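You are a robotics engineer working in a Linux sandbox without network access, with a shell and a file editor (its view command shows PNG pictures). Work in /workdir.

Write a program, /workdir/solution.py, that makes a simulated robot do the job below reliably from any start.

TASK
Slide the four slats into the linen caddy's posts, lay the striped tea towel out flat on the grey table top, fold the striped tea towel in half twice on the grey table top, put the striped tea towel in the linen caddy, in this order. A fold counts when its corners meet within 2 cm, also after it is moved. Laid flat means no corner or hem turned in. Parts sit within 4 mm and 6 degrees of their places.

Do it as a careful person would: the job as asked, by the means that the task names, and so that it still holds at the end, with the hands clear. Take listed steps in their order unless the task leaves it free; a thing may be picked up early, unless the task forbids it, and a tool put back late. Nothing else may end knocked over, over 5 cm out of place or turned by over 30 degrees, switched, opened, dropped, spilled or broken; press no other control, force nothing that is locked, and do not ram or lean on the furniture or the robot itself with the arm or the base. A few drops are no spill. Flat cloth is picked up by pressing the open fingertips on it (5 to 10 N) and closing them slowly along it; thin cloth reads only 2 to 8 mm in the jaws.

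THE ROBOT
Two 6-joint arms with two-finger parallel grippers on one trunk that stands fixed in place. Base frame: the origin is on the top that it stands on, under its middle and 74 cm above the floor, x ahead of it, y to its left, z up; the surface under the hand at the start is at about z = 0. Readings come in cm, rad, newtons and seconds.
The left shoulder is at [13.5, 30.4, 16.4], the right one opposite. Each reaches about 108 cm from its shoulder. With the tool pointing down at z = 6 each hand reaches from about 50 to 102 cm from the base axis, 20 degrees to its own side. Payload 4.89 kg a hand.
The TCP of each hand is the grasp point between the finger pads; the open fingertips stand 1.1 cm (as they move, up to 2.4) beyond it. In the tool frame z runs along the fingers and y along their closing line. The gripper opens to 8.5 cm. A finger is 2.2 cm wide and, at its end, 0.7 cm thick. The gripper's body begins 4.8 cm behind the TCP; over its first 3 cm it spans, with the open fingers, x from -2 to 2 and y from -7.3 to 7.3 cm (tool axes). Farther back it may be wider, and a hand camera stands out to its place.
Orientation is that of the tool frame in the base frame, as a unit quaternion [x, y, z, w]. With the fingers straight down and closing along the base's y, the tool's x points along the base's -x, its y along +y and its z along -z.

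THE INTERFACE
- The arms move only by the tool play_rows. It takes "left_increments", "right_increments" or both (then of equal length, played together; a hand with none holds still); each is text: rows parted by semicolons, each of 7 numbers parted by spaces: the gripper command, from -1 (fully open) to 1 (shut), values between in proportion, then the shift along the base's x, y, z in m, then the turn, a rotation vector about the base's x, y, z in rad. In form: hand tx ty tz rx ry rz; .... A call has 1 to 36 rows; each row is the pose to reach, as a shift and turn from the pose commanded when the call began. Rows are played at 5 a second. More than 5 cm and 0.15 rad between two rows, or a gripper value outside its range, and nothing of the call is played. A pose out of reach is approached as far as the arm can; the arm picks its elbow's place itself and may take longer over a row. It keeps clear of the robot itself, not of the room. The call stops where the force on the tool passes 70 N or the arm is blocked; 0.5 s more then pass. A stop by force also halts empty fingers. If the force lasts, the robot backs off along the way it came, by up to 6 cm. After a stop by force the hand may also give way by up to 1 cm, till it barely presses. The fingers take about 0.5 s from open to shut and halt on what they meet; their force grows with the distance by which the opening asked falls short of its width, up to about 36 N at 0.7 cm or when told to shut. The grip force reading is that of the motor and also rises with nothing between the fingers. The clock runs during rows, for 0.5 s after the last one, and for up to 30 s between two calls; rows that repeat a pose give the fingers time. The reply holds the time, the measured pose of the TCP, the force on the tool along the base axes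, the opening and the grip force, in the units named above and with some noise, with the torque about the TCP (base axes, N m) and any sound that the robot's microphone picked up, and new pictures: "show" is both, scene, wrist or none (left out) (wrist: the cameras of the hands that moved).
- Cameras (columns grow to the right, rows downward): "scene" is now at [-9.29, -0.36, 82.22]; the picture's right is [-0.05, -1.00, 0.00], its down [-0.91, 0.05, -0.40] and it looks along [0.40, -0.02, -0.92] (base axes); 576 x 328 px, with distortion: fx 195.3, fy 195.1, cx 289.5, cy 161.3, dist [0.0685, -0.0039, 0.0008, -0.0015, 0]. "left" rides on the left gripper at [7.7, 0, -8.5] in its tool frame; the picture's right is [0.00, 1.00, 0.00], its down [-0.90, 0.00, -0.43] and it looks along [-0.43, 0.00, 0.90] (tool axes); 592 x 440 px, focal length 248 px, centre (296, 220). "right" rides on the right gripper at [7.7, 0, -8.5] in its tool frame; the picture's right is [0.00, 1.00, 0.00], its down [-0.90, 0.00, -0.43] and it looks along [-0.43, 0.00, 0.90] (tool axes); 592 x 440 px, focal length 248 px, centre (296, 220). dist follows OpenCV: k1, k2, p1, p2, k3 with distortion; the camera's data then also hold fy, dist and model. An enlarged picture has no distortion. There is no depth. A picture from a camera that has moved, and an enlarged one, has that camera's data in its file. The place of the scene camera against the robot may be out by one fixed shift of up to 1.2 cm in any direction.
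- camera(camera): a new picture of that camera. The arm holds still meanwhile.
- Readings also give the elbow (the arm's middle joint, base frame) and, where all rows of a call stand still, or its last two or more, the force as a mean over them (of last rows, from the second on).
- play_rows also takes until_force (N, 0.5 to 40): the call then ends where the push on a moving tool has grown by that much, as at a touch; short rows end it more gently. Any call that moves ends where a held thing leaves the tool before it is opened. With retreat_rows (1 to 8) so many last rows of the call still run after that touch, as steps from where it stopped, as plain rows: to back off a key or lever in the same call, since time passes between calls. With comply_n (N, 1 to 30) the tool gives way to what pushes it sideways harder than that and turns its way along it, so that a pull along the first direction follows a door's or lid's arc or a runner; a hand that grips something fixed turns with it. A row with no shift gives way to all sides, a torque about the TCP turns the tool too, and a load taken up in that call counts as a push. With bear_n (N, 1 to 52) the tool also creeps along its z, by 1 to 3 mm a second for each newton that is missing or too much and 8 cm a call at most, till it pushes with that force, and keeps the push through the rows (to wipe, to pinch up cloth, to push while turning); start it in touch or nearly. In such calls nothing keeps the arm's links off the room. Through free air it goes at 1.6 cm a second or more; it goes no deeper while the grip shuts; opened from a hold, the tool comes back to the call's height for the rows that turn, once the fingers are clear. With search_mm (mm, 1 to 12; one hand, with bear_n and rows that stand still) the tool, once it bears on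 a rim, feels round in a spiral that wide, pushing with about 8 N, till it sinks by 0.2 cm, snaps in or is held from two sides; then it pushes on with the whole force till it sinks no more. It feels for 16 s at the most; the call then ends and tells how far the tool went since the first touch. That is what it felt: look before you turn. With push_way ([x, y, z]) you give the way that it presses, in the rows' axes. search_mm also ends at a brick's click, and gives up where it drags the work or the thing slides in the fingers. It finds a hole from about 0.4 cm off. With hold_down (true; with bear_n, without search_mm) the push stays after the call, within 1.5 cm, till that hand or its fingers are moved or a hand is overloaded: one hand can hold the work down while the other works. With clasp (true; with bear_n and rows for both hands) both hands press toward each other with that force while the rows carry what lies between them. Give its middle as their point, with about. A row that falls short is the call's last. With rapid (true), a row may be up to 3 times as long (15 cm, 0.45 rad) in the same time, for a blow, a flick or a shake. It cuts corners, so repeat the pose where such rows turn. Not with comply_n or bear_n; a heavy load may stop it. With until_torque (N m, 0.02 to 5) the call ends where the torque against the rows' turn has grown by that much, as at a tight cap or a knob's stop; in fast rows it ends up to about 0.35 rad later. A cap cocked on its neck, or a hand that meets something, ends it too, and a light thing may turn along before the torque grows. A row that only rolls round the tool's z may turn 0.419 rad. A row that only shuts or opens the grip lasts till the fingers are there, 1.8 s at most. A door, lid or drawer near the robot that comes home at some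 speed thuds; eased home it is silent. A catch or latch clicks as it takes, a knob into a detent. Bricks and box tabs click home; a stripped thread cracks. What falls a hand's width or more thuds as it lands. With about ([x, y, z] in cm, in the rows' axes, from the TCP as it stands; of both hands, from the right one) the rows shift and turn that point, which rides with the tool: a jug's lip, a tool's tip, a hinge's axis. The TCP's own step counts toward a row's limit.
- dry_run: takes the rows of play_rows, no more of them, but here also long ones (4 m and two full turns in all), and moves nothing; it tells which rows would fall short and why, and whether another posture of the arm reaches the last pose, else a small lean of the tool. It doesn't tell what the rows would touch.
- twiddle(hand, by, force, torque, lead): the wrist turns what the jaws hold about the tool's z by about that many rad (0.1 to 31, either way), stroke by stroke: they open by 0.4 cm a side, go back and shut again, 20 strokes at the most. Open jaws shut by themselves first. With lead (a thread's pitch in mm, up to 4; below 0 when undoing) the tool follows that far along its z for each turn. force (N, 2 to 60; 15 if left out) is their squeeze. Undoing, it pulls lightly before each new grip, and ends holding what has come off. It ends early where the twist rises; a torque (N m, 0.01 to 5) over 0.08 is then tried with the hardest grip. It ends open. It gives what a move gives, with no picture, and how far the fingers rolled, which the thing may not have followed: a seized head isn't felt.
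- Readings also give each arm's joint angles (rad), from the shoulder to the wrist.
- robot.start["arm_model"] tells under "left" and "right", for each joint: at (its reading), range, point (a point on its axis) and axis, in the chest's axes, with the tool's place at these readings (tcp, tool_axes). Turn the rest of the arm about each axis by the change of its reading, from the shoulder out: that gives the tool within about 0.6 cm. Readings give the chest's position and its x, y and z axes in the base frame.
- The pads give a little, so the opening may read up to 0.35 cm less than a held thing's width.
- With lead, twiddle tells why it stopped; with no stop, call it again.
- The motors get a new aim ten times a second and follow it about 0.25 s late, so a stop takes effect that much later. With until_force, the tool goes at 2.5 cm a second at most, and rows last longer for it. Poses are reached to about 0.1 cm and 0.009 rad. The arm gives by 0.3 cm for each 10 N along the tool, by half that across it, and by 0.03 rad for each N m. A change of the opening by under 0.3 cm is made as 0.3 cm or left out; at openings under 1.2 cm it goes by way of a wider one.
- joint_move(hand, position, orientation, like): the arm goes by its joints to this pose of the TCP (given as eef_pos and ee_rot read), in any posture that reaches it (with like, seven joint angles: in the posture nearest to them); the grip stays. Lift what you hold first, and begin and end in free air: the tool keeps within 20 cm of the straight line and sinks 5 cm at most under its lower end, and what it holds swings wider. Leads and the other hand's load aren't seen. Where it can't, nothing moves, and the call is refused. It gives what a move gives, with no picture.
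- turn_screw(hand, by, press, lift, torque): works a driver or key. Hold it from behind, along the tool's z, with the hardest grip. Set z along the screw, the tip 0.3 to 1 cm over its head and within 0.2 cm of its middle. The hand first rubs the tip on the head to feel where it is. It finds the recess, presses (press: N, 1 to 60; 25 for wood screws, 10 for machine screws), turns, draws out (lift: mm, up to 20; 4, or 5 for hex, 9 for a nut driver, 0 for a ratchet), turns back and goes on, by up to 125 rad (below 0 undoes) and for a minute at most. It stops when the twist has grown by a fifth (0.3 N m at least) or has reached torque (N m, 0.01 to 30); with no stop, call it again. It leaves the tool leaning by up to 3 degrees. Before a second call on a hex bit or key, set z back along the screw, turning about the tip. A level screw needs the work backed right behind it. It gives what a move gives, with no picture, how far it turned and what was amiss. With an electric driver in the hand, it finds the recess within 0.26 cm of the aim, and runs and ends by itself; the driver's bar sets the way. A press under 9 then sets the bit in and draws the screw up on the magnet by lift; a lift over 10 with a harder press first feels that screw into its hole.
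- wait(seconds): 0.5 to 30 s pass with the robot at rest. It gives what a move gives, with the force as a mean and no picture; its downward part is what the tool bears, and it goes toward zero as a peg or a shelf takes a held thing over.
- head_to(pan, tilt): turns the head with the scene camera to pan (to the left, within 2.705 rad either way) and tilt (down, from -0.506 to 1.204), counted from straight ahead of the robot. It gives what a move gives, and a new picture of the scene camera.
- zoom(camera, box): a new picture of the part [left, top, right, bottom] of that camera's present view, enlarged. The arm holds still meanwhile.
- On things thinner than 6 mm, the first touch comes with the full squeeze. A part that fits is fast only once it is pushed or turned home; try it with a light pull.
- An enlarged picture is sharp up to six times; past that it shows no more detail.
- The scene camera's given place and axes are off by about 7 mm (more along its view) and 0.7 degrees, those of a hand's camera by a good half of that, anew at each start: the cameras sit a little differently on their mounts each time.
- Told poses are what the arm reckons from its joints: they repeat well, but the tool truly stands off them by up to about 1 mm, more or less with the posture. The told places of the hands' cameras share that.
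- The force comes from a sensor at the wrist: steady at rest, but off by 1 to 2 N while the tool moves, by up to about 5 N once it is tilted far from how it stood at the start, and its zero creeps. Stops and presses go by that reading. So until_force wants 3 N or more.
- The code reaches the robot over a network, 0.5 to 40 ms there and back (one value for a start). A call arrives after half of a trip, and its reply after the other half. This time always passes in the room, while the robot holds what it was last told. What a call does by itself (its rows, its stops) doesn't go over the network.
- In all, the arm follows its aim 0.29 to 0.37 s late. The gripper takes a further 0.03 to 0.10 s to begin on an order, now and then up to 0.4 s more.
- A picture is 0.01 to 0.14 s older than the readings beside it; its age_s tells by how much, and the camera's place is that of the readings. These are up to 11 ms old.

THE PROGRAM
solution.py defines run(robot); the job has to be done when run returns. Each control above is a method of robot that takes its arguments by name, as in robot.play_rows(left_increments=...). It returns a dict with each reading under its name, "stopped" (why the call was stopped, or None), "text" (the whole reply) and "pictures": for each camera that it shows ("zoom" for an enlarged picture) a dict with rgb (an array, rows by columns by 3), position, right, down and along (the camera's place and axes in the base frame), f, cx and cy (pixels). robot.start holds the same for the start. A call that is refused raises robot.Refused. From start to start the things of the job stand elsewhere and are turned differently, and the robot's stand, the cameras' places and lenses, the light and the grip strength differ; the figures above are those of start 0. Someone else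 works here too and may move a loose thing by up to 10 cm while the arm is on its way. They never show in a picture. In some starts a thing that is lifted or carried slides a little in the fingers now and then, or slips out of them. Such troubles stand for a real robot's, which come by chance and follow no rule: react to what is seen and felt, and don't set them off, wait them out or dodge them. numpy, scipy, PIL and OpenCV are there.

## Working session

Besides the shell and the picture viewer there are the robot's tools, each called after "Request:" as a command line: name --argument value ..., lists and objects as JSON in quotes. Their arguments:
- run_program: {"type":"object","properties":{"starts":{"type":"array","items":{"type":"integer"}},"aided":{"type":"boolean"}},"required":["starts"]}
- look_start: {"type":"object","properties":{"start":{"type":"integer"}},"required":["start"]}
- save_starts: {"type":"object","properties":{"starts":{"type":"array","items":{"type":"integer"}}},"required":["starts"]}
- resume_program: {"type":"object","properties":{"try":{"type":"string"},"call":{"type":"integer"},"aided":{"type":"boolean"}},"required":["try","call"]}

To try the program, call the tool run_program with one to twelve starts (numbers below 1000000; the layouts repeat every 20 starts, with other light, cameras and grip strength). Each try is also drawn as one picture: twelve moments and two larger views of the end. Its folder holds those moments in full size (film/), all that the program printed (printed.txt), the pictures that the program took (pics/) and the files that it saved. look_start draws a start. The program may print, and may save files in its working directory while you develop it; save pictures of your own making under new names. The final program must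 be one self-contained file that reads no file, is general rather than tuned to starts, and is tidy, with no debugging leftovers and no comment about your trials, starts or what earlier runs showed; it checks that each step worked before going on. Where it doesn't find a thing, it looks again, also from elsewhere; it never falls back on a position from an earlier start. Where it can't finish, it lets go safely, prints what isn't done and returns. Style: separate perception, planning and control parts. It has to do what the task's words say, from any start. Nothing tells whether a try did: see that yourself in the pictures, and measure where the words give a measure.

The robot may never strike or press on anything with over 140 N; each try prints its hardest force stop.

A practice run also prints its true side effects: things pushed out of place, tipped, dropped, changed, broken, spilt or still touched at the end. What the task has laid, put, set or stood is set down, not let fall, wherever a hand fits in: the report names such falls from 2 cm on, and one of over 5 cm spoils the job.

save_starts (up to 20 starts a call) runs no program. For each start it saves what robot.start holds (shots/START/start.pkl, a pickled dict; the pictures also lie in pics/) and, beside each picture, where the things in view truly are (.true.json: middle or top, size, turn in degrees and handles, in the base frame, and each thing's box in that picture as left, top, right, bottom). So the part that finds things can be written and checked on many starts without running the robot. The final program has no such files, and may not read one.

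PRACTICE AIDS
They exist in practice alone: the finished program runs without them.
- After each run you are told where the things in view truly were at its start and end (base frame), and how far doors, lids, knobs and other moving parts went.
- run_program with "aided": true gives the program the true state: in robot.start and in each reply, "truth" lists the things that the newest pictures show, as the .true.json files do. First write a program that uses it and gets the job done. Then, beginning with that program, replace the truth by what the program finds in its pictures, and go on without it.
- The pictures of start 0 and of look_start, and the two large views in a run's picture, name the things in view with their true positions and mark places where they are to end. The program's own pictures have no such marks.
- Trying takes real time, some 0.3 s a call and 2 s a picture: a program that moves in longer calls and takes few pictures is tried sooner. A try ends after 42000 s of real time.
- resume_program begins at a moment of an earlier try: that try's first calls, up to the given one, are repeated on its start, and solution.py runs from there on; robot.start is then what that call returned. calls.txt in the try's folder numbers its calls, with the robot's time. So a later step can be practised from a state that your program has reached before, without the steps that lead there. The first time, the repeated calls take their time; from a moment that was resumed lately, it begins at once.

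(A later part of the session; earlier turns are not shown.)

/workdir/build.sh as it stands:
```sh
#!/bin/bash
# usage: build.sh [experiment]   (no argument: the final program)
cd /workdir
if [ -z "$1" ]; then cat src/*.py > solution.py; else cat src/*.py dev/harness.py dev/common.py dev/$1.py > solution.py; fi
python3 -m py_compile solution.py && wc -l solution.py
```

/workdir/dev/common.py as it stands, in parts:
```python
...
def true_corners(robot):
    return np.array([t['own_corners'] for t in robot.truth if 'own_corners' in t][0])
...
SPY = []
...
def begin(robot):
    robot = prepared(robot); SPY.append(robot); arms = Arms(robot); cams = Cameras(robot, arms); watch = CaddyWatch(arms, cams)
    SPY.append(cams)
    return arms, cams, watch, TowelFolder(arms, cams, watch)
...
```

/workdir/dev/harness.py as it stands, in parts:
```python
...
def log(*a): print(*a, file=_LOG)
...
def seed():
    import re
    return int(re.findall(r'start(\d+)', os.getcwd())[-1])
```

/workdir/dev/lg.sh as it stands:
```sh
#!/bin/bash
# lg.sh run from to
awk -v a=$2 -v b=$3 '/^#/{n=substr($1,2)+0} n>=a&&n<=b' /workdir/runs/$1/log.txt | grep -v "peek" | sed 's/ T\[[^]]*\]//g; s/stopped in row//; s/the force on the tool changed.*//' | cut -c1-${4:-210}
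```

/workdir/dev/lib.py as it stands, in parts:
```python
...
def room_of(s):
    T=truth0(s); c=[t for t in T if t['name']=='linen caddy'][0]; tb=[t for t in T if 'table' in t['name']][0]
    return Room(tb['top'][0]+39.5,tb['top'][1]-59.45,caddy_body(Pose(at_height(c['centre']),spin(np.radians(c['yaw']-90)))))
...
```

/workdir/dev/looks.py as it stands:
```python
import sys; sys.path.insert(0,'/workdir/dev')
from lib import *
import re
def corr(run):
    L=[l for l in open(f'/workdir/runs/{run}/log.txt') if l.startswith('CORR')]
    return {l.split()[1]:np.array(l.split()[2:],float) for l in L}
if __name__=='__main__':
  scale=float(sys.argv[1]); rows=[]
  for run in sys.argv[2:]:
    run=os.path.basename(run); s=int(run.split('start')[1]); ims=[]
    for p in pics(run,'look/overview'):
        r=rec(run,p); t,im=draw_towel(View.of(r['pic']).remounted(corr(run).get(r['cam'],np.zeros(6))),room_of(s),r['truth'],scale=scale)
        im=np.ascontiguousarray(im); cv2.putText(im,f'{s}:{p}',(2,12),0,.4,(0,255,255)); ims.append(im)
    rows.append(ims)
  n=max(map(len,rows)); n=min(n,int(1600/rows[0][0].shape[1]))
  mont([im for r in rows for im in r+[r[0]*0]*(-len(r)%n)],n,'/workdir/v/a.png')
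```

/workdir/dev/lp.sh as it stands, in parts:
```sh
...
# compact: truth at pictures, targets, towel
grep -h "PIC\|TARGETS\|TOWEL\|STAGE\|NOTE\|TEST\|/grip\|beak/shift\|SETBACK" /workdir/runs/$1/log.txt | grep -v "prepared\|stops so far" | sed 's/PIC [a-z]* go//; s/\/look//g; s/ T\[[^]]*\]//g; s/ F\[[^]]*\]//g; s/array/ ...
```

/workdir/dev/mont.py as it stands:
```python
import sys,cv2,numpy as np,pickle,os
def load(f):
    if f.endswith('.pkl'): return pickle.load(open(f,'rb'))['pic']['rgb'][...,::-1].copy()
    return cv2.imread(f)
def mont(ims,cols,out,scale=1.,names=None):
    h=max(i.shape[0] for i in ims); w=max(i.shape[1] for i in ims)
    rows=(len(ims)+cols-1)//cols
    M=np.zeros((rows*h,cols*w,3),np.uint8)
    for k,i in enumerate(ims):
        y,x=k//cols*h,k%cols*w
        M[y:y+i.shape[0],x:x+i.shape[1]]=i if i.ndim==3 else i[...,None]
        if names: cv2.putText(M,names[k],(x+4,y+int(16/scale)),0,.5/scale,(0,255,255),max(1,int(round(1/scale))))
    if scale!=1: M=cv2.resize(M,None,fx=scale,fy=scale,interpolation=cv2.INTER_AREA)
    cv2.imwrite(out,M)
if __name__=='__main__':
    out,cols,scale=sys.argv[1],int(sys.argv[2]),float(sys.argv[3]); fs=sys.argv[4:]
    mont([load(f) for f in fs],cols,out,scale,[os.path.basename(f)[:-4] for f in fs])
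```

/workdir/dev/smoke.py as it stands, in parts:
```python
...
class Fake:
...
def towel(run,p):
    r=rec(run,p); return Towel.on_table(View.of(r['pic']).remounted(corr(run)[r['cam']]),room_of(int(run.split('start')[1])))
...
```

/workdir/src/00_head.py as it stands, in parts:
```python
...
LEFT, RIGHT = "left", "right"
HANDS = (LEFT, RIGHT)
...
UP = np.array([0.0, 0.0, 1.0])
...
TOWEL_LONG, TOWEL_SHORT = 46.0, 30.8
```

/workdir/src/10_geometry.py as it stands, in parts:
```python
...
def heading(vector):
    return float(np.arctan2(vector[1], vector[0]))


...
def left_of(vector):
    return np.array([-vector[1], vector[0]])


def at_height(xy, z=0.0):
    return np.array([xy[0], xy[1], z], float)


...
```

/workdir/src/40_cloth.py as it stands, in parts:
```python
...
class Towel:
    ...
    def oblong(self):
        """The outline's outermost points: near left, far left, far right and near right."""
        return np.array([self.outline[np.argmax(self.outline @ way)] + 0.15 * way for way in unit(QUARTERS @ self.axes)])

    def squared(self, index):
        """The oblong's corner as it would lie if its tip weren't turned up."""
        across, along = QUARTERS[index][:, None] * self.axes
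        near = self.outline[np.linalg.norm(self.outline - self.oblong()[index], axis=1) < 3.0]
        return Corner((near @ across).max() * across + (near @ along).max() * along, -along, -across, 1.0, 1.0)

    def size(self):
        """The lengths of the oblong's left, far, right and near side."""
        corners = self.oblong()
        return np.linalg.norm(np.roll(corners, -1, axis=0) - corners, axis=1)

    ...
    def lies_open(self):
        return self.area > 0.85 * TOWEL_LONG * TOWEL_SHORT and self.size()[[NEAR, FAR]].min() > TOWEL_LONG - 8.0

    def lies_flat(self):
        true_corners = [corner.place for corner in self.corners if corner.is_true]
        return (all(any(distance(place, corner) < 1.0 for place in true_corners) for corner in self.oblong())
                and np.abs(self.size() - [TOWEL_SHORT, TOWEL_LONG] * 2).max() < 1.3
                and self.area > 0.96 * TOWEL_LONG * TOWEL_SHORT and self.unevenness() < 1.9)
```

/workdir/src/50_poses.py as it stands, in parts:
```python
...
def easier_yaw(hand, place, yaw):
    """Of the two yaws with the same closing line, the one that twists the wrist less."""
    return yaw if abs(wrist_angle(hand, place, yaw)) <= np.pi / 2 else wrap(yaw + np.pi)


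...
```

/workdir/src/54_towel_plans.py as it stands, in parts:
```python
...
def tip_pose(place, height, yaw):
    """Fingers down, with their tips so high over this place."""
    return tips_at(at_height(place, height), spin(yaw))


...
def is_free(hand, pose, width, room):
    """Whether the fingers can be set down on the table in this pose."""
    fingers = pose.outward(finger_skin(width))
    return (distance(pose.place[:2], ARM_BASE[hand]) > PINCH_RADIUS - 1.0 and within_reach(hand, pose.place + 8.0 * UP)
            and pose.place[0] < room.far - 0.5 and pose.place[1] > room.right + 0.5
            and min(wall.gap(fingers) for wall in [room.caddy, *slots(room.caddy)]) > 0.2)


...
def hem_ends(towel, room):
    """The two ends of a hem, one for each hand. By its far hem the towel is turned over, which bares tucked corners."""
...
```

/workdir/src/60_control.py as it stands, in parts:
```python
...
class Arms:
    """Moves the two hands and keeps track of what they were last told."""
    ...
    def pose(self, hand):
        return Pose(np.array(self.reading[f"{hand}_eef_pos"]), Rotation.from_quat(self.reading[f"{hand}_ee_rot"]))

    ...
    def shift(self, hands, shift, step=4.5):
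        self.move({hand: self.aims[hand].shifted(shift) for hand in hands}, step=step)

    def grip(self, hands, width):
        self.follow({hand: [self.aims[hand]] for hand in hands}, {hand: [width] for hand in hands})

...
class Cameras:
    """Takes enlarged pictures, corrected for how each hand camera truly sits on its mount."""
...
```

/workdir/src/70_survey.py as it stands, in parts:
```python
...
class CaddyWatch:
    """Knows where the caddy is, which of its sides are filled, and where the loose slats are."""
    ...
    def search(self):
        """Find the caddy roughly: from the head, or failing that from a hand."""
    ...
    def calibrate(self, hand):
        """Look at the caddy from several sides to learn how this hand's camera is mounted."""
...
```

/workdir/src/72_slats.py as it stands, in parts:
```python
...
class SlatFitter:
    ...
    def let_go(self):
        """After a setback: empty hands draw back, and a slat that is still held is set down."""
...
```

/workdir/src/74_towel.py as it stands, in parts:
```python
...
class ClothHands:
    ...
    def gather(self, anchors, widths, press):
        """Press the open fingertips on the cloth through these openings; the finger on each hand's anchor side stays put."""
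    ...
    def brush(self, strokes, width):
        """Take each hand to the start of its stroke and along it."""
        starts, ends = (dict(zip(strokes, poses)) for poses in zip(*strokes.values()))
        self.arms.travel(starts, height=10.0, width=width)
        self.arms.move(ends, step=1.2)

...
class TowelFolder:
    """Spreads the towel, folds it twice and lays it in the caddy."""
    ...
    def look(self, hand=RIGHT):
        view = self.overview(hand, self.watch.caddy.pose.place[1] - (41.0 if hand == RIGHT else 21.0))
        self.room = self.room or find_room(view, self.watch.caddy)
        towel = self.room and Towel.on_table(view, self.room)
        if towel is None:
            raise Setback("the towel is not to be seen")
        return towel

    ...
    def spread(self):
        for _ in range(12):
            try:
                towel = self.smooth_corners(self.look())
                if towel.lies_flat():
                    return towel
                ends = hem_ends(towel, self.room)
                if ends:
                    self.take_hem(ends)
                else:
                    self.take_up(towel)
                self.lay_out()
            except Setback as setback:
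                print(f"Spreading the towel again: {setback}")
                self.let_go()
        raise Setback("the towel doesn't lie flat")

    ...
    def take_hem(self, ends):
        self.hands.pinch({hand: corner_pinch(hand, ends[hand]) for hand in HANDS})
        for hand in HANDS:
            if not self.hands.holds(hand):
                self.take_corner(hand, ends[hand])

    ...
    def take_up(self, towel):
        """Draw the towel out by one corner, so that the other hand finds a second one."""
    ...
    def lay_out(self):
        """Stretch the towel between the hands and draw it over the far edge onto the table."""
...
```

```bash
cd /workdir; grep -n STAGE runs/065_start108/log.txt; grep -n "uncurl" runs/065_start108/log.txt | head -1 | cut -c1-30; bash dev/lg.sh 065_start108 175 200 250; cat dev/t24.py
```

```text
133:STAGE slats 129
240:STAGE flat 218
263:STAGE fold1 237
297:STAGE fold2 264
339:STAGE stowed 298
224:#204 t=344.5 smooth_corner
#175 t=275.6 go/spread/lay_out/carry/lead/complete | l [36.99, -10.63, 2.96] y-89.7 F[-0.1, -1.5, 0.2] op0.24 | r [37.05, -61.14, 2.99] y90.0 F[0.9, 1.6, 0.8] op0.24 
#176 t=276.7 go/spread/lay_out/stroke_off/grip | l [37.03, -10.54, 2.87] y-89.7 F[-0.6, -0.4, 0.0] op3.64 | r [37.05, -61.25, 2.89] y90.0 F[0.4, 0.0, 0.2] op3.64 
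#177 t=279.1 go/spread/lay_out/stroke_off/lead/complete | l [32.47, -10.55, 6.39] y-89.7 F[-0.7, -0.5, -0.6] op3.64 | r [32.52, -61.22, 6.44] y90.0 F[-0.1, 0.1, -0.1] op3.64 
#178 t=284.3 /spread/timed/look/overview/travel/move/complete | l [47.94, 54.01, 29.95] y0.2 F[-0.5, -0.5, -0.2] op8.53 | r [49.38, -33.07, 44.41] y-0.6 F[-0.4, 0.8, -0.3] op8.48 
#179 t=285.3 go/spread/timed/look/overview/rest | l [47.96, 54.02, 29.94] y0.2 F[-0.4, -0.4, 0.1] op8.53 | r [49.37, -33.08, 44.43] y-0.5 F[-0.1, 0.7, -0.4] op8.48 
#180 PIC right go/spread/timed/look/overview/look ([[58.3, -49.0, 0.1], [31.5, -59.7, 0.3], [57.4, -25.4, 0.1], [35.9, -11.1, 0.1]], 0.57, 2.7)
TOWEL  area 0.58 size [26.94 24.2  28.97 51.56] uneven 6.7 oblong [[34.6, -10.8], [57.4, -25.1], [58.2, -49.3], [32.4, -62.3]] [([33.1, -62.7], 0.44), ([58.3, -48.9], 1.07), ([57.3, -25.2], 1.03), ([35.3, -10.6], 0.35), ([31.6, -60.0], 0.37)]
  > hem_ends {left: Corner([35.34, -10.6], [0.43, -0.9], [-0.47, -0.88], 0.349, 0.773), right: Corner([58.27, -48.95], [-0.48, 0.88], [-0.86, -0.51], 1.069, 1.000)} (0.0s)
#181 t=290.8 go/spread/take_hem/pinch/travel/move/complete | l [35.29, -12.6, 3.94] y-91.0 F[-1.3, -0.2, 0.3] op3.64 | r [56.19, -47.56, 3.92] y118.5 F[-0.2, 0.2, 0.4] op3.56 
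#182 t=292.7 go/spread/take_hem/pinch/gather/touch/push | l [35.33, -12.66, 2.44] y-90.9 F[-0.2, 0.4, 1.0] op3.64 STOP  7 (left hand): 
#183 t=293.7 go/spread/take_hem/pinch/gather/touch/push | l [35.31, -12.66, 2.44] y-90.9 F[0.2, 0.0, 1.0] op3.69 STOP  2 (left hand): 
#184 t=294.7 go/spread/take_hem/pinch/gather/touch/push | l [35.33, -12.64, 2.44] y-91.0 F[-0.4, -0.6, 0.8] op3.64 STOP  2 (left hand): 
#185 t=296.7 go/spread/take_hem/pinch/gather/touch/push | r [56.13, -47.56, 2.45] y118.5 F[0.9, 0.0, 1.6] op3.6 STOP  7 (right hand): 
#186 t=304.5 go/spread/take_hem/pinch/gather | l [35.33, -12.65, 2.54] y-90.8 F[-0.1, -0.4, 2.4] op0.2 | r [56.17, -47.58, 2.57] y118.2 F[-1.4, -0.9, 5.3] op0.32 
#187 t=305.3 spread/take_hem/pinch/gather/shift/move/complete | l [35.29, -12.63, 4.4] y-90.8 F[-0.2, -0.7, -0.4] op0.2 | r [56.17, -47.59, 4.41] y118.4 F[-0.5, 0.5, 0.1] op0.28 
  > pinch True (0.1s)
#188 t=309.3 go/spread/lay_out/move/complete | l [48.04, -11.53, 38.49] y-89.8 F[-0.8, 0.0, -0.7] op0.2 | r [47.96, -51.21, 38.41] y89.8 F[0.3, 0.3, -0.1] op0.28 
#189 t=310.4 go/spread/lay_out/tighten/rest | l [48.02, -11.54, 38.48] y-89.8 F[-0.6, 0.0, -0.5] op0.2 | r [47.98, -51.21, 38.38] y89.8 F[0.3, 0.0, -0.2] op0.28 
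#190 t=311.2 go/spread/lay_out/tighten/carry/lead/complete | l [48.02, -11.17, 38.44] y-89.8 F[-0.3, -0.6, -0.8] op0.2 | r [47.98, -51.63, 38.38] y89.8 F[0.1, 0.3, -0.5] op0.28 
#191 t=312.0 go/spread/lay_out/tighten/carry/lead/complete | l [48.02, -10.8, 38.44] y-89.8 F[-0.4, -0.4, -0.4] op0.2 | r [47.99, -52.05, 38.37] y89.8 F[0.0, 0.8, 0.1] op0.28 
#192 t=312.9 go/spread/lay_out/tighten/carry/lead/complete | l [48.01, -10.4, 38.45] y-89.9 F[-1.1, -2.3, -0.4] op0.2 | r [47.97, -52.43, 38.47] y89.8 F[0.1, 1.7, -0.1] op0.28 
  > tighten 42.135 (0.0s)
#193 t=313.7 go/spread/lay_out/carry/lead/complete | l [48.06, -10.73, 38.44] y-89.9 F[-0.2, 0.0, -0.3] op0.2 | r [47.95, -52.1, 38.45] y89.8 F[0.5, -0.2, 0.3] op0.28 
#194 t=316.9 go/spread/lay_out/shake | l [48.04, -10.73, 38.47] y-89.9 F[-1.0, -0.1, -0.6] op0.2 | r [47.96, -52.05, 38.37] y89.8 F[0.3, 0.1, 0.1] op0.28 
#195 t=318.9 go/spread/lay_out/shake/rest | l [48.03, -10.76, 38.43] y-89.9 F[-0.8, -0.1, -0.3] op0.2 | r [47.97, -52.05, 38.38] y89.8 F[0.1, 0.2, 0.2] op0.28 
#196 t=321.7 go/spread/lay_out/carry/lead/complete | l [69.36, -10.62, 33.42] y-89.9 F[-0.9, -0.8, -0.9] op0.2 | r [69.28, -52.3, 33.31] y89.7 F[-0.2, -0.2, 0.5] op0.28 
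#197 t=322.8 go/spread/lay_out/rest | l [69.33, -10.64, 33.42] y-89.9 F[-0.6, -0.9, -0.6] op0.2 | r [69.26, -52.32, 33.33] y89.8 F[-0.2, 0.0, 0.5] op0.28 
#198 t=328.8 go/spread/lay_out/carry/lead/complete | l [35.52, -15.15, 2.95] y-89.8 F[0.0, -0.5, 0.2] op0.2 | r [35.45, -56.83, 2.92] y89.8 F[0.3, 0.5, 0.5] op0.28 
#199 t=330.0 go/spread/lay_out/stroke_off/grip | l [35.52, -15.15, 2.95] y-89.8 F[-0.1, -0.2, 0.1] op3.64 | r [35.47, -56.85, 2.91] y89.8 F[0.2, 0.2, 0.3] op3.6 
#200 t=332.5 go/spread/lay_out/stroke_off/lead/complete | l [31.02, -15.11, 6.45] y-89.8 F[-0.5, -0.4, -0.4] op3.64 | r [30.96, -56.81, 6.45] y89.8 F[0.0, 0.0, 0.0] op3.6 
import sys; sys.path.insert(0,'/workdir/dev')
from lib import *
ims=[];names=[]
for a in sys.argv[1:]:
    run,p=a.split(':'); r=rec(run,p); v=View.of(r['pic'])
    c=np.array([t['own_corners'] for t in r['truth'] if 'own_corners' in t][0])
    for k in range(4):
        q=v.pixels(c[k]+3*unit(c.mean(0)-c[k])); h=int(7*v.focal/distance(v.camera.place,c[k]))
        im=cv2.getRectSubPix(np.ascontiguousarray(v.rgb[...,::-1]),(2*h,2*h),tuple(map(float,q)))
        ims.append(cv2.resize(im,(190,190),interpolation=cv2.INTER_CUBIC)); names.append('%s:%s z%.1f'%(run.split('start')[1],p,c[k,2]))
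mont(ims,8,'/workdir/v/a.png',1,names)
```

```bash
cd /workdir; bash dev/lg.sh 065_start108 203 218 190 | sed 's/t=[0-9.]* //; s/smooth_corners//; s/ F\[[^]]*\]//g'; cat > dev/t32.py <<'E'
import sys; sys.path.insert(0,'/workdir/dev')
import glob,re,ast,numpy as np
np.set_printoptions(precision=1,suppress=True,linewidth=200)
for run in sorted(glob.glob('/workdir/runs/'+sys.argv[1]+'*')):
    c=None; un=False; tune=None
    for l in open(run+'/log.txt'):
        if l.startswith('TEST {'): tune=ast.literal_eval(l[5:])
        if 'uncurl' in l: un=True
        m=re.search(r'^#(\d+) PIC .*?(\(\[\[.*\))$',l.strip())
        if m: before=c; c=np.array(ast.literal_eval(m.group(2))[0]); n=m.group(1)
        if l.startswith('TOWEL'):
            ob=np.array(ast.literal_eval(re.search(r'oblong (\[\[.*?\]\])',l).group(1)))
            if un:
                i=[int(np.argmin(np.linalg.norm(c[:,:2]-o,axis=1))) for o in ob]
                print(run[23:],n,[tune.get(k) for k in sys.argv[2:]],i,before[i,2],'->',c[i,2])
            un=False
E
python3 dev/t32.py 065 low keep
```

```text
#203 PIC right go/spread/timed/look/overview/look ([[33.9, -60.3, 1.2], [64.5, -54.1, 0.1], [53.8, -9.5, 0.1], [24.7, -17.0, 2.5]], 0.98, 2.5)
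TOWEL  area 1.01 size [30.72 46.02 31.75 45.64] uneven 1.6 oblong [[23.9, -16.2], [53.9, -9.4], [64.6, -54.2], [33.5, -60.8]] [([33.6, -60.7], 1.02), ([64.5, -54.1], 1.05), ([53.8, -9.5], 1.
#204 /uncurl/brush/travel/move/complete | l [28.13, -19.04, 3.17] y-122.5 op3.6 | r [60.45, -51.47, 3.1] y57.0 op3.6 
#205 spread//uncurl/brush/move/complete | l [26.53, -17.88, 3.17] y-122.5 op3.6 | r [62.07, -52.53, 3.06] y57.0 op3.6 
#206 o/spread//uncurl/gather/touch/push | l [26.48, -17.92, 2.46] y-122.5 op3.6 STOP  5 (left hand): 
#207 o/spread//uncurl/gather/touch/push | r [62.1, -52.54, 2.44] y57.0 op3.6 STOP  4 (right hand): 
#208 go/spread//uncurl/gather | l [26.47, -17.93, 2.45] y-122.5 op3.6 | r [62.07, -52.53, 2.42] y57.0 op3.6 
#209 /uncurl/gather/shift/move/complete | l [26.43, -17.88, 4.32] y-122.5 op3.56 | r [62.03, -52.52, 4.28] y57.0 op3.6 
#210 /uncurl/brush/travel/move/complete | l [51.48, -13.53, 3.15] y-32.6 op3.56 | r [36.19, -56.64, 3.12] y-32.8 op3.6 
#211 spread//uncurl/brush/move/complete | l [52.6, -11.75, 3.13] y-32.6 op3.56 | r [35.11, -58.32, 3.11] y-32.8 op3.6 
#212 o/spread//uncurl/gather/touch/push | l [52.56, -11.79, 2.48] y-32.6 op3.6 STOP  5 (left hand): 
#213 o/spread//uncurl/gather/touch/push | r [35.14, -58.36, 2.46] y-32.8 op3.6 STOP  4 (right hand): 
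#214 go/spread//uncurl/gather | l [52.53, -11.79, 2.45] y-32.5 op3.64 | r [35.11, -58.27, 2.43] y-32.8 op3.6 
#215 /uncurl/gather/shift/move/complete | l [52.59, -11.77, 4.35] y-32.5 op3.64 | r [35.06, -58.26, 4.33] y-32.8 op3.6 
#216 corners/timed/look/overview/travel/move/complete | l [48.01, 53.98, 30.02] y0.3 op8.53 | r [49.31, -33.03, 44.38] y0.1 op8.48 
#217 o/spread//timed/look/overview/rest | l [48.02, 53.96, 30.02] y0.3 op8.53 | r [49.3, -33.05, 44.38] y0.1 op8.48 
#218 PIC right o/spread//timed/look/overview/look ([[34.1, -60.7, 1.1], [64.4, -54.1, 0.2], [54.0, -9.6, 0.1], [24.0, -16.6, 0.7]], 1.0, 1.1)
TOWEL  area 1.02 size [31.07 45.94 31.35 45.92] uneven 1.3 oblong [[23.7, -16.3], [54.0, -9.5], [64.4, -54.3], [33.8, -61.1]] [([33.9, -61.0], 1.06), ([64.3, -54.2], 1.05), ([54.0, -9.7], 1.
STAGE flat 218
108 218 [1.8, 1.0] [3, 2, 1, 0] [2.5 0.1 0.1 1.2] -> [0.7 0.1 0.2 1.1]
109 299 [1.3, 0.0] [1, 0, 3, 2] [0.9 0.1 0.1 1.2] -> [0.6 0.1 0.1 0.8]
111 211 [1.8, 1.0] [3, 2, 1, 0] [1.6 0.1 1.2 1.4] -> [0.9 0.1 0.3 1.1]
112 263 [1.3, 1.0] [3, 2, 1, 0] [0.1 0.8 1.5 1.2] -> [0.2 0.7 0.9 1. ]
114 432 [1.8, 1.0] [2, 3, 0, 1] [1.2 0.1 0.1 0.4] -> [0.7 0.2 0.1 0.1]
115 246 [1.3, 0.0] [3, 2, 1, 0] [0.1 0.1 1.2 0.2] -> [0.1 0.1 0.1 0.3]
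115 292 [1.3, 0.0] [2, 3, 0, 1] [1.2 0.8 0.2 1.7] -> [0.9 0.1 0.3 1.7]
116 425 [1.3, 1.0] [0, 1, 2, 3] [0.5 1.3 0.7 0.1] -> [0.4 1.2 0.4 0.1]
117 365 [1.8, 1.0] [2, 3, 0, 1] [1.1 0.3 0.1 0.1] -> [0.8 0.7 0.1 0.1]
117 401 [1.8, 1.0] [3, 2, 1, 0] [1.  0.1 0.5 1.1] -> [0.9 0.1 0.1 0.9]
117 436 [1.8, 1.0] [2, 3, 0, 1] [1.5 0.5 0.1 2. ] -> [1.  0.4 0.1 0.8]
118 213 [1.3, 1.0] [3, 2, 1, 0] [1.8 0.2 1.2 1.3] -> [0.9 0.2 0.1 1. ]
119 294 [1.3, 1.0] [3, 2, 1, 0] [0.1 0.2 1.2 1. ] -> [0.1 0.1 0.2 0.7]
```

```bash
cd /workdir/dev; cat > y6.py <<'E'
T0 = time.time()
def knead(f, towel, pair, rng):
    kind = ['hem', 'hem', 'diag', 'edge'][rng.integers(4)]
    width = dict(hem=3.6, edge=3.6, diag=2.5)[kind]
    closure = [1.2, 2.0][rng.integers(2)] * (0.65 if kind == 'diag' else 1)
    dwell = [0, 12][rng.integers(2)]
    strokes, anchors, over = {}, {}, {}
    for hand, k in pair.items():
        c = towel.squared(k)
        way, aside = dict(hem=(c.hem, 1.3 * c.edge), edge=(c.edge, 1.3 * c.hem), diag=(c.inward, 0.0))[kind]
        o = [0.5, 0.8, 1.1][rng.integers(3)] + 0.1 * (kind == 'diag')
        yaw = easier_yaw(hand, c.place, heading(left_of(way)))
        end = c.place + (width / 2 + o) * way + aside
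        stroke = [tip_pose(end + 2.2 * c.inward, 0.7, yaw), tip_pose(end, 0.7, yaw)]
        if is_free(hand, stroke[1], width, f.room): strokes[hand] = stroke; anchors[hand] = at_height(way); over[k] = o
    if not strokes: return
    log('KNEAD', dict(kind=kind, closure=closure, dwell=dwell, over=over, sq={k: towel.squared(k).place.round(2).tolist() for k in over}))
    f.hands.brush(strokes, width)
    widths = np.linspace(width, width - closure, int(closure / 0.38) + 1)
    f.hands.gather(anchors, np.r_[widths, [widths[-1]] * dwell, widths[-2::-1]], 0.14)
def go(robot):
    arms, cams, watch, f = begin(robot)
    rng = np.random.default_rng(seed())
    arms.grip(HANDS, 2.2)
    watch.search(); watch.calibrate(RIGHT)
    for h in HANDS: log('CORR', h, *cams.corrections[h])
    log('CADDY', *watch.caddy.pose.place, watch.caddy.pose.yaw)
    while time.time() - T0 < 42 * 60:
        try:
            t = f.look()
            if t.lies_open() and np.abs(t.size() - [TOWEL_SHORT, TOWEL_LONG] * 2).max() < 3.5:
                for _ in range(3):
                    c = true_corners(SPY[0]); z = np.array([c[np.argmin(np.linalg.norm(c[:, :2] - o, axis=1)), 2] for o in t.oblong()])
                    pair = {LEFT: int(np.argmax(z[:2])), RIGHT: 2 + int(np.argmax(z[2:]))}
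                    pair = {h: k for h, k in pair.items() if z[k] > 0.6}
                    if len(pair) < (1 if _ == 0 else 2): break
                    knead(f, t, pair, rng); t = f.look(); log('FLAT', t.lies_flat())
            ends = hem_ends(t, f.room)
            f.take_hem(ends) if ends else f.take_up(t)
            f.lay_out()
        except Setback as e:
            print('ROUND FAILED', e); log('SETBACK', e); f.let_go()
E
cd ..; ./build.sh y6; cat dev/smoke.py | head -30
```

```text
2062 solution.py
from looks import *
import lib
class Fake:
    class Refused(Exception): pass
    def __init__(s):
        s.start=pickle.load(open('/workdir/shots/2/start.pkl','rb')); s.r={k:v for k,v in s.start.items() if k!='pictures'}; s.r['text']=''; s.r['stopped']=None; s.t=0
    def play_rows(s,**kw):
        for h in HANDS:
            if h+'_increments' in kw:
                R=np.array([r.split() for r in kw[h+'_increments'].split(';')],float); assert len(R)<=36 and np.abs(R[:,0]).max()<=1
                D=np.diff(np.r_[np.zeros((1,7)),R],axis=0); rot=Rotation.from_rotvec(np.r_[np.zeros((1,3)),R[:,4:]])
                assert np.linalg.norm(D[:,1:4],axis=1).max()<=.05 and (rot[1:]*rot[:-1].inv()).magnitude().max()<=.15,'step'
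                s.r[h+'_eef_pos']=list(np.array(s.r[h+'_eef_pos'])+100*R[-1,1:4]); s.r[h+'_ee_rot']=list((rot[-1]*Rotation.from_quat(s.r[h+'_ee_rot'])).as_quat()); s.r[h+'_opening']=max((1-R[-1,0])*4.25,.3)
                if reach_to_spare(h,np.array(s.r[h+'_eef_pos']))<0: print('far',h,s.r[h+'_eef_pos'])
        s.t+=len(R)*.2+.7; return dict(s.r)
    def wait(s,seconds): s.t+=seconds+.5; return dict(s.r)
def towel(run,p):
    r=rec(run,p); return Towel.on_table(View.of(r['pic']).remounted(corr(run)[r['cam']]),room_of(int(run.split('start')[1])))
if __name__=='__main__':
  for run,ps in (('057_start62',(283,302,326)),('056_start44',(235,254,273))):
    rb=Fake(); arms=Arms(rb); cams=Cameras(rb,arms); cams.look=lambda *a:None; w=CaddyWatch(arms,cams); f=TowelFolder(arms,cams,w); f.room=room_of(int(run[-2:])); w.caddy=f.room.caddy
    T=[towel(run,p) for p in ps]
    f.hands.touch=lambda h: arms.shift([h],-1.5*UP); f.hands.tighten=lambda s:42.5; f.look=lambda *a:T[1]; w.measure=lambda:None; f.look_into_caddy=lambda:None
    lib.TUNE.update(low=1.3,keep=1.0,arch=[(0.2,10,.6),(.5,18,0,0,-.3)]); e=hem_ends(T[0],f.room); f.take_hem(e); f.lay_out(); f.smooth_corners(T[0]); T[0].lies_flat=lambda:False; f.smooth_corners(T[0]); print(rb.t); f.fold_lengthwise(T[0]); print(rb.t); f.fold_across(T[1]); print(rb.t); f.stow(T[2]); print(rb.t, arms.aims[RIGHT].place)
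    for t,c,i in ((T[1],FAR_RIGHT,5),(T[2],FAR_LEFT,7)): print(t.oblong().round(1).tolist(),[(p.place,p.yaw) for p in edge_slide(t,c,i,(50,-73))])
    print([[p.place.round() for p in w.viewpoints(h)][:4] for h in HANDS])
```

```bash
cd /workdir; sed -i "s/\['hem', 'hem', 'diag', 'edge'\]\[rng.integers(4)\]/['hem', 'diag', 'edge', 'edge', 'diag'][rng.integers(5)]/; s/1.3 \* c.hem/1.5 * c.hem/" dev/y6.py; ./build.sh y6; cd dev; cat > smoke6.py <<'E'
from smoke import *
import lib
lib.log=print; lib.time=time
exec(open('y6.py').read(),lib.__dict__)
rb=Fake(); arms=Arms(rb); cams=Cameras(rb,arms); w=CaddyWatch(arms,cams); f=TowelFolder(arms,cams,w); f.room=room_of(62); w.caddy=f.room.caddy
T=towel('057_start62',283); f.hands.touch=lambda h: arms.shift([h],-0.7*UP)
rng=np.random.default_rng(1)
for _ in range(4): lib.knead(f,T,{LEFT:0,RIGHT:3},rng); print(rb.t)
E
python3 smoke6.py
```

```text
2062 solution.py
KNEAD {'kind': 'edge', 'closure': 2.0, 'dwell': 12, 'over': {0: 1.1, 3: 0.5}, 'sq': {0: [32.67, -7.82], 3: [32.32, -54.29]}}
13.8
KNEAD {'kind': 'hem', 'closure': 2.0, 'dwell': 12, 'over': {0: 0.5}, 'sq': {0: [32.67, -7.82]}}
27.1
KNEAD {'kind': 'diag', 'closure': 0.78, 'dwell': 0, 'over': {0: 1.2000000000000002}, 'sq': {0: [32.67, -7.82]}}
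37.8
KNEAD {'kind': 'edge', 'closure': 2.0, 'dwell': 12, 'over': {0: 0.5, 3: 0.5}, 'sq': {0: [32.67, -7.82], 3: [32.32, -54.29]}}
50.79999999999999
```

Request:
run_program --starts '[60,61,62,63,64,65,66,67,68,70,71,72]' --aided true

```text
start 60: the program ran to its end; ended at 771 s after 349 calls; force stops 0; side effects: none; picture: runs/066_start60/film.png
truly, at the start (base frame, cm): linen caddy middle [49.1, 16.6, 3.2], turned 97.0 degrees; long green slat middle [45.5, 32.9, 3.3], turned -180.0 degrees; short green slat middle [45.5, 36.3, 3.3], turned -180.0 degrees; short green slat middle [45.5, 39.7, 3.3], turned -180.0 degrees; long green slat middle [45.5, 43.1, 3.3], turned -180.0 degrees; striped tea towel middle [44.3, -17.4, 2.1], its own corners [[32.4, -19.8, 0.1], [35.9, -10.3, 0.1], [41.0, -10.1, 0.1], [53.1, -24.0, 0.1]], 21% lying open; grey table top top [27.0, -1.0, 0.0], turned 90.0 degrees; linen caddy top [49.1, 16.6, 0.8], turned 97.0 degrees; slat rack middle [45.5, 38.0, 1.1], turned 90.0 degrees
truly, at the end (base frame, cm): linen caddy middle [49.1, 16.6, 3.2], turned 97.0 degrees; long green slat middle [45.5, 32.9, 3.3], turned -180.0 degrees; short green slat middle [45.5, 36.3, 3.3], turned -180.0 degrees; short green slat middle [45.5, 39.7, 3.3], turned -180.0 degrees; long green slat middle [45.5, 43.1, 3.3], turned -180.0 degrees; striped tea towel middle [48.0, -34.4, 0.1], its own corners [[63.9, -57.8, 0.1], [33.0, -57.5, 1.5], [32.9, -12.0, 1.3], [64.0, -12.0, 0.1]], 100% lying open; grey table top top [27.0, -1.0, 0.0], turned 90.0 degrees; linen caddy top [49.1, 16.6, 0.8], turned 97.0 degrees

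start 61: the program ran to its end; ended at 639 s after 272 calls; force stops 0; side effects: none; picture: runs/066_start61/film.png
truly, at the start (base frame, cm): linen caddy middle [46.4, 8.1, 3.2], turned 91.0 degrees; long green slat middle [46.7, 23.8, 3.3], turned -177.0 degrees; short green slat middle [46.6, 27.2, 3.3], turned -177.0 degrees; short green slat middle [46.4, 30.5, 3.3], turned -177.0 degrees; long green slat middle [46.2, 33.9, 3.3], turned -177.0 degrees; striped tea towel middle [44.3, -27.4, 2.1], its own corners [[32.4, -29.8, 0.1], [35.9, -20.3, 0.1], [41.0, -20.1, 0.1], [53.1, -34.0, 0.1]], 21% lying open; grey table top top [27.0, -11.0, 0.0], turned 90.0 degrees; linen caddy top [46.4, 8.1, 0.8], turned 91.0 degrees; slat rack middle [46.5, 28.9, 1.1], turned 93.0 degrees
truly, at the end (base frame, cm): linen caddy middle [46.4, 8.1, 3.2], turned 91.0 degrees; long green slat middle [46.7, 23.8, 3.3], turned -177.0 degrees; short green slat middle [46.6, 27.2, 3.3], turned -177.0 degrees; short green slat middle [46.4, 30.5, 3.3], turned -177.0 degrees; long green slat middle [46.2, 33.9, 3.3], turned -177.0 degrees; striped tea towel middle [45.8, -35.1, 0.2], its own corners [[33.1, -59.0, 2.0], [62.9, -56.6, 0.1], [57.4, -11.1, 0.8], [34.7, -15.1, 1.8]], 89% lying open; grey table top top [27.0, -11.0, 0.0], turned 90.0 degrees; linen caddy top [46.4, 8.1, 0.8], turned 91.0 degrees

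start 62: the program ran to its end; ended at 734 s after 308 calls; force stops 0; side effects: none; picture: runs/066_start62/film.png
truly, at the start (base frame, cm): linen caddy middle [46.8, 7.6, 3.2], turned 90.0 degrees; long green slat middle [46.1, 24.2, 3.3], turned 174.0 degrees; short green slat middle [46.5, 27.6, 3.3], turned 174.0 degrees; short green slat middle [46.9, 30.9, 3.3], turned 174.0 degrees; long green slat middle [47.2, 34.3, 3.3], turned 174.0 degrees; striped tea towel middle [44.3, -27.4, 2.1], its own corners [[32.4, -29.8, 0.1], [35.9, -20.3, 0.1], [41.0, -20.1, 0.1], [53.1, -34.0, 0.1]], 21% lying open; grey table top top [27.0, -11.0, 0.0], turned 90.0 degrees; linen caddy top [46.8, 7.6, 0.8], turned 90.0 degrees; slat rack middle [46.7, 29.3, 1.1], turned 84.0 degrees
truly, at the end (base frame, cm): linen caddy middle [46.8, 7.6, 3.2], turned 90.0 degrees; long green slat middle [46.1, 24.2, 3.3], turned 174.0 degrees; short green slat middle [46.5, 27.6, 3.3], turned 174.0 degrees; short green slat middle [46.9, 30.9, 3.3], turned 174.0 degrees; long green slat middle [47.2, 34.3, 3.3], turned 174.0 degrees; striped tea towel middle [47.8, -36.4, 0.1], its own corners [[63.5, -59.9, 0.1], [32.8, -59.1, 1.3], [33.1, -13.9, 1.6], [63.7, -14.2, 0.1]], 100% lying open; grey table top top [27.0, -11.0, 0.0], turned 90.0 degrees; linen caddy top [46.8, 7.6, 0.8], turned 90.0 degrees

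start 63: the program ran to its end; ended at 779 s after 335 calls; force stops 0; side effects: none; picture: runs/066_start63/film.png
truly, at the start (base frame, cm): linen caddy middle [46.7, 8.1, 3.2], turned 89.0 degrees; long green slat middle [48.4, 23.9, 3.3], turned -178.0 degrees; short green slat middle [48.3, 27.3, 3.3], turned -178.0 degrees; short green slat middle [48.2, 30.7, 3.3], turned -178.0 degrees; long green slat middle [48.1, 34.1, 3.3], turned -178.0 degrees; striped tea towel middle [44.3, -27.4, 2.1], its own corners [[32.4, -29.8, 0.1], [35.9, -20.3, 0.1], [41.0, -20.1, 0.1], [53.1, -34.0, 0.1]], 21% lying open; grey table top top [27.0, -11.0, 0.0], turned 90.0 degrees; linen caddy top [46.7, 8.1, 0.8], turned 89.0 degrees; slat rack middle [48.2, 29.0, 1.1], turned 92.0 degrees
truly, at the end (base frame, cm): linen caddy middle [46.7, 8.1, 3.2], turned 89.0 degrees; long green slat middle [48.4, 23.9, 3.3], turned -178.0 degrees; short green slat middle [48.3, 27.3, 3.3], turned -178.0 degrees; short green slat middle [48.2, 30.7, 3.3], turned -178.0 degrees; long green slat middle [48.1, 34.1, 3.3], turned -178.0 degrees; striped tea towel middle [47.8, -36.8, 0.1], its own corners [[63.5, -60.3, 0.2], [32.6, -59.7, 1.3], [33.0, -14.4, 1.4], [63.9, -14.6, 0.1]], 100% lying open; grey table top top [27.0, -11.0, 0.0], turned 90.0 degrees; linen caddy top [46.7, 8.1, 0.8], turned 89.0 degrees

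start 64: the program ran to its end; ended at 738 s after 310 calls; force stops 0; side effects: none; picture: runs/066_start64/film.png
truly, at the start (base frame, cm): linen caddy middle [54.1, 16.8, 3.2], turned 93.0 degrees; long green slat middle [47.8, 34.2, 3.3], turned -173.0 degrees; short green slat middle [47.4, 37.6, 3.3], turned -173.0 degrees; short green slat middle [47.0, 41.0, 3.3], turned -173.0 degrees; long green slat middle [46.6, 44.3, 3.3], turned -173.0 degrees; striped tea towel middle [49.3, -17.4, 2.1], its own corners [[37.4, -19.8, 0.1], [40.9, -10.3, 0.1], [46.0, -10.1, 0.1], [58.1, -24.0, 0.1]], 21% lying open; grey table top top [32.0, -1.0, 0.0], turned 90.0 degrees; linen caddy top [54.1, 16.8, 0.8], turned 93.0 degrees; slat rack middle [47.2, 39.3, 1.1], turned 97.0 degrees
truly, at the end (base frame, cm): linen caddy middle [54.1, 16.8, 3.2], turned 93.0 degrees; long green slat middle [47.8, 34.2, 3.3], turned -173.0 degrees; short green slat middle [47.4, 37.6, 3.3], turned -173.0 degrees; short green slat middle [47.0, 41.0, 3.3], turned -173.0 degrees; long green slat middle [46.6, 44.3, 3.3], turned -173.0 degrees; striped tea towel middle [52.9, -22.5, 0.1], its own corners [[68.6, -46.1, 0.1], [37.8, -45.4, 1.3], [38.1, 0.0, 1.4], [68.9, -0.5, 0.2]], 100% lying open; grey table top top [32.0, -1.0, 0.0], turned 90.0 degrees; linen caddy top [54.1, 16.8, 0.8], turned 93.0 degrees; slat rack middle [47.2, 39.3, 1.1], turned 97.0 degrees

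start 65: the program ran to its end; ended at 857 s after 378 calls; force stops 0; side effects: none; picture: runs/066_start65/film.png
truly, at the start (base frame, cm): linen caddy middle [45.5, 7.5, 3.2], turned 90.0 degrees; long green slat middle [42.3, 23.8, 3.3], turned 176.0 degrees; short green slat middle [42.6, 27.2, 3.3], turned 176.0 degrees; short green slat middle [42.8, 30.6, 3.3], turned 176.0 degrees; long green slat middle [43.0, 34.0, 3.3], turned 176.0 degrees; striped tea towel middle [44.3, -27.4, 2.1], its own corners [[32.4, -29.8, 0.1], [35.9, -20.3, 0.1], [41.0, -20.1, 0.1], [53.1, -34.0, 0.1]], 21% lying open; grey table top top [27.0, -11.0, 0.0], turned 90.0 degrees; linen caddy top [45.5, 7.5, 0.8], turned 90.0 degrees; slat rack middle [42.7, 28.9, 1.1], turned 86.0 degrees
truly, at the end (base frame, cm): linen caddy middle [45.5, 7.5, 3.2], turned 90.0 degrees; long green slat middle [42.3, 23.8, 3.3], turned 176.0 degrees; short green slat middle [42.6, 27.2, 3.3], turned 176.0 degrees; short green slat middle [42.8, 30.6, 3.3], turned 176.0 degrees; long green slat middle [43.0, 34.0, 3.3], turned 176.0 degrees; striped tea towel middle [48.6, -36.4, 0.1], its own corners [[33.3, -59.8, 1.4], [64.2, -59.3, 0.1], [63.5, -13.8, 0.1], [32.9, -14.9, 1.3]], 100% lying open; grey table top top [27.0, -11.0, 0.0], turned 90.0 degrees; linen caddy top [45.5, 7.5, 0.8], turned 90.0 degrees

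start 66: the program ran to its end; ended at 646 s after 259 calls; force stops 0; side effects: none; picture: runs/066_start66/film.png
truly, at the start (base frame, cm): linen caddy middle [45.5, 7.5, 3.2], turned 90.0 degrees; long green slat middle [44.4, 23.2, 3.3], turned -176.0 degrees; short green slat middle [44.2, 26.6, 3.3], turned -176.0 degrees; short green slat middle [44.0, 30.0, 3.3], turned -176.0 degrees; long green slat middle [43.8, 33.4, 3.3], turned -176.0 degrees; striped tea towel middle [44.3, -27.4, 2.1], its own corners [[32.4, -29.8, 0.1], [35.9, -20.3, 0.1], [41.0, -20.1, 0.1], [53.1, -34.0, 0.1]], 21% lying open; grey table top top [27.0, -11.0, 0.0], turned 90.0 degrees; linen caddy top [45.5, 7.5, 0.8], turned 90.0 degrees; slat rack middle [44.1, 28.3, 1.1], turned 94.0 degrees
truly, at the end (base frame, cm): linen caddy middle [45.5, 7.5, 3.2], turned 90.0 degrees; long green slat middle [44.4, 23.2, 3.3], turned -176.0 degrees; short green slat middle [44.2, 26.6, 3.3], turned -176.0 degrees; short green slat middle [44.0, 30.0, 3.3], turned -176.0 degrees; long green slat middle [43.8, 33.4, 3.3], turned -176.0 degrees; striped tea towel middle [47.6, -37.2, 0.1], its own corners [[63.2, -13.6, 0.5], [32.5, -14.6, 1.3], [32.9, -59.6, 1.3], [63.0, -58.9, 1.4]], 100% lying open; grey table top top [27.0, -11.0, 0.0], turned 90.0 degrees; linen caddy top [45.5, 7.5, 0.8], turned 90.0 degrees
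ROUND FAILED stopped in row 1 (left hand): the held thing left the tool; the commanded pose is now the measured one

start 67: the program ran to its end; ended at 775 s after 334 calls; force stops 0; side effects: none; picture: runs/066_start67/film.png
truly, at the start (base frame, cm): linen caddy middle [40.5, 7.5, 3.2], turned 90.0 degrees; long green slat middle [42.6, 23.0, 3.3], turned -178.0 degrees; short green slat middle [42.5, 26.4, 3.3], turned -178.0 degrees; short green slat middle [42.4, 29.8, 3.3], turned -178.0 degrees; long green slat middle [42.3, 33.2, 3.3], turned -178.0 degrees; striped tea towel middle [39.3, -27.4, 2.1], its own corners [[27.4, -29.8, 0.1], [30.9, -20.3, 0.1], [36.0, -20.1, 0.1], [48.1, -34.0, 0.1]], 21% lying open; grey table top top [22.0, -11.0, 0.0], turned 90.0 degrees; linen caddy top [40.5, 7.5, 0.8], turned 90.0 degrees; slat rack middle [42.4, 28.1, 1.1], turned 92.0 degrees
truly, at the end (base frame, cm): linen caddy middle [40.5, 7.5, 3.2], turned 90.0 degrees; long green slat middle [42.6, 23.0, 3.3], turned -178.0 degrees; short green slat middle [42.5, 26.4, 3.3], turned -178.0 degrees; short green slat middle [42.4, 29.8, 3.3], turned -178.0 degrees; long green slat middle [42.3, 33.2, 3.3], turned -178.0 degrees; striped tea towel middle [43.5, -42.9, 0.1], its own corners [[27.5, -65.9, 1.2], [58.4, -65.4, 1.0], [58.8, -20.3, 0.1], [28.2, -21.3, 1.4]], 100% lying open; grey table top top [22.0, -11.0, 0.0], turned 90.0 degrees; linen caddy top [40.5, 7.5, 0.8], turned 90.0 degrees

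start 68: the program ran to its end; ended at 747 s after 308 calls; force stops 0; side effects: none; picture: runs/066_start68/film.png
truly, at the start (base frame, cm): linen caddy middle [48.4, 7.9, 3.2], turned 92.0 degrees; long green slat middle [44.3, 23.7, 3.3], turned -179.0 degrees; short green slat middle [44.3, 27.1, 3.3], turned -179.0 degrees; short green slat middle [44.2, 30.5, 3.3], turned -179.0 degrees; long green slat middle [44.2, 33.9, 3.3], turned -179.0 degrees; striped tea towel middle [44.3, -27.4, 2.1], its own corners [[32.4, -29.8, 0.1], [35.9, -20.3, 0.1], [41.0, -20.1, 0.1], [53.1, -34.0, 0.1]], 21% lying open; grey table top top [27.0, -11.0, 0.0], turned 90.0 degrees; linen caddy top [48.4, 7.9, 0.8], turned 92.0 degrees; slat rack middle [44.3, 28.8, 1.1], turned 91.0 degrees
truly, at the end (base frame, cm): linen caddy middle [48.4, 7.9, 3.2], turned 92.0 degrees; long green slat middle [44.3, 23.7, 3.3], turned -179.0 degrees; short green slat middle [44.3, 27.1, 3.3], turned -179.0 degrees; short green slat middle [44.2, 30.5, 3.3], turned -179.0 degrees; long green slat middle [44.2, 33.9, 3.3], turned -179.0 degrees; striped tea towel middle [48.0, -35.9, 0.1], its own corners [[63.7, -59.5, 0.1], [32.8, -58.9, 1.3], [33.1, -13.5, 1.3], [64.0, -13.7, 0.1]], 100% lying open; grey table top top [27.0, -11.0, 0.0], turned 90.0 degrees; linen caddy top [48.4, 7.9, 0.8], turned 92.0 degrees

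start 70: the program ran to its end; ended at 853 s after 385 calls; force stops 0; side effects: none; picture: runs/066_start70/film.png
truly, at the start (base frame, cm): linen caddy middle [45.5, 7.5, 3.2], turned 90.0 degrees; long green slat middle [42.0, 23.6, 3.3], turned 176.0 degrees; short green slat middle [42.3, 27.0, 3.3], turned 176.0 degrees; short green slat middle [42.5, 30.4, 3.3], turned 176.0 degrees; long green slat middle [42.8, 33.8, 3.3], turned 176.0 degrees; striped tea towel middle [44.3, -27.4, 2.1], its own corners [[32.4, -29.8, 0.1], [35.9, -20.3, 0.1], [41.0, -20.1, 0.1], [53.1, -34.0, 0.1]], 21% lying open; grey table top top [27.0, -11.0, 0.0], turned 90.0 degrees; linen caddy top [45.5, 7.5, 0.8], turned 90.0 degrees; slat rack middle [42.4, 28.7, 1.1], turned 86.0 degrees
truly, at the end (base frame, cm): linen caddy middle [45.5, 7.5, 3.2], turned 90.0 degrees; long green slat middle [42.0, 23.6, 3.3], turned 176.0 degrees; short green slat middle [42.3, 27.0, 3.3], turned 176.0 degrees; short green slat middle [42.5, 30.4, 3.3], turned 176.0 degrees; long green slat middle [42.8, 33.8, 3.3], turned 176.0 degrees; striped tea towel middle [48.5, -35.8, 0.1], its own corners [[33.0, -59.0, 0.5], [63.9, -59.0, 0.2], [63.8, -13.2, 0.3], [33.3, -14.1, 1.9]], 100% lying open; grey table top top [27.0, -11.0, 0.0], turned 90.0 degrees; linen caddy top [45.5, 7.5, 0.8], turned 90.0 degrees

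start 71: the program ran to its end; ended at 693 s after 302 calls; force stops 0; side effects: none; picture: runs/066_start71/film.png
truly, at the start (base frame, cm): linen caddy middle [45.5, 7.5, 3.2], turned 90.0 degrees; long green slat middle [42.7, 23.5, 3.3], turned -174.0 degrees; short green slat middle [42.3, 26.9, 3.3], turned -174.0 degrees; short green slat middle [41.9, 30.3, 3.3], turned -174.0 degrees; long green slat middle [41.6, 33.7, 3.3], turned -174.0 degrees; striped tea towel middle [44.3, -27.4, 2.1], its own corners [[32.4, -29.8, 0.1], [35.9, -20.3, 0.1], [41.0, -20.1, 0.1], [53.1, -34.0, 0.1]], 21% lying open; grey table top top [27.0, -11.0, 0.0], turned 90.0 degrees; linen caddy top [45.5, 7.5, 0.8], turned 90.0 degrees; slat rack middle [42.1, 28.6, 1.1], turned 96.0 degrees
truly, at the end (base frame, cm): linen caddy middle [45.5, 7.5, 3.2], turned 90.0 degrees; long green slat middle [42.7, 23.5, 3.3], turned -174.0 degrees; short green slat middle [42.3, 26.9, 3.3], turned -174.0 degrees; short green slat middle [41.9, 30.3, 3.3], turned -174.0 degrees; long green slat middle [41.6, 33.7, 3.3], turned -174.0 degrees; striped tea towel middle [48.5, -35.4, 0.1], its own corners [[33.1, -58.9, 1.2], [64.0, -58.6, 0.1], [63.6, -12.8, 0.1], [32.8, -13.7, 1.4]], 100% lying open; grey table top top [27.0, -11.0, 0.0], turned 90.0 degrees; linen caddy top [45.5, 7.5, 0.8], turned 90.0 degrees

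start 72: the program ran to its end; ended at 793 s after 344 calls; force stops 0; side effects: none; picture: runs/066_start72/film.png
truly, at the start (base frame, cm): linen caddy middle [50.5, 7.5, 3.2], turned 90.0 degrees; long green slat middle [52.8, 23.3, 3.3], turned 177.0 degrees; short green slat middle [53.0, 26.7, 3.3], turned 177.0 degrees; short green slat middle [53.1, 30.1, 3.3], turned 177.0 degrees; long green slat middle [53.3, 33.5, 3.3], turned 177.0 degrees; striped tea towel middle [49.3, -27.4, 2.1], its own corners [[37.4, -29.8, 0.1], [40.9, -20.3, 0.1], [46.0, -20.1, 0.1], [58.1, -34.0, 0.1]], 21% lying open; grey table top top [32.0, -11.0, 0.0], turned 90.0 degrees; linen caddy top [50.5, 7.5, 0.8], turned 90.0 degrees; slat rack middle [53.0, 28.4, 1.1], turned 87.0 degrees
truly, at the end (base frame, cm): linen caddy middle [50.5, 7.5, 3.2], turned 90.0 degrees; long green slat middle [52.8, 23.3, 3.3], turned 177.0 degrees; short green slat middle [53.0, 26.7, 3.3], turned 177.0 degrees; short green slat middle [53.1, 30.1, 3.3], turned 177.0 degrees; long green slat middle [53.3, 33.5, 3.3], turned 177.0 degrees; striped tea towel middle [53.6, -30.8, 0.1], its own corners [[38.2, -54.3, 1.2], [69.1, -53.8, 0.1], [69.0, -8.1, 0.1], [38.0, -8.9, 1.3]], 100% lying open; grey table top top [32.0, -11.0, 0.0], turned 90.0 degrees; linen caddy top [50.5, 7.5, 0.8], turned 90.0 degrees; slat rack middle [53.0, 28.4, 1.1], turned 87.0 degrees
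```

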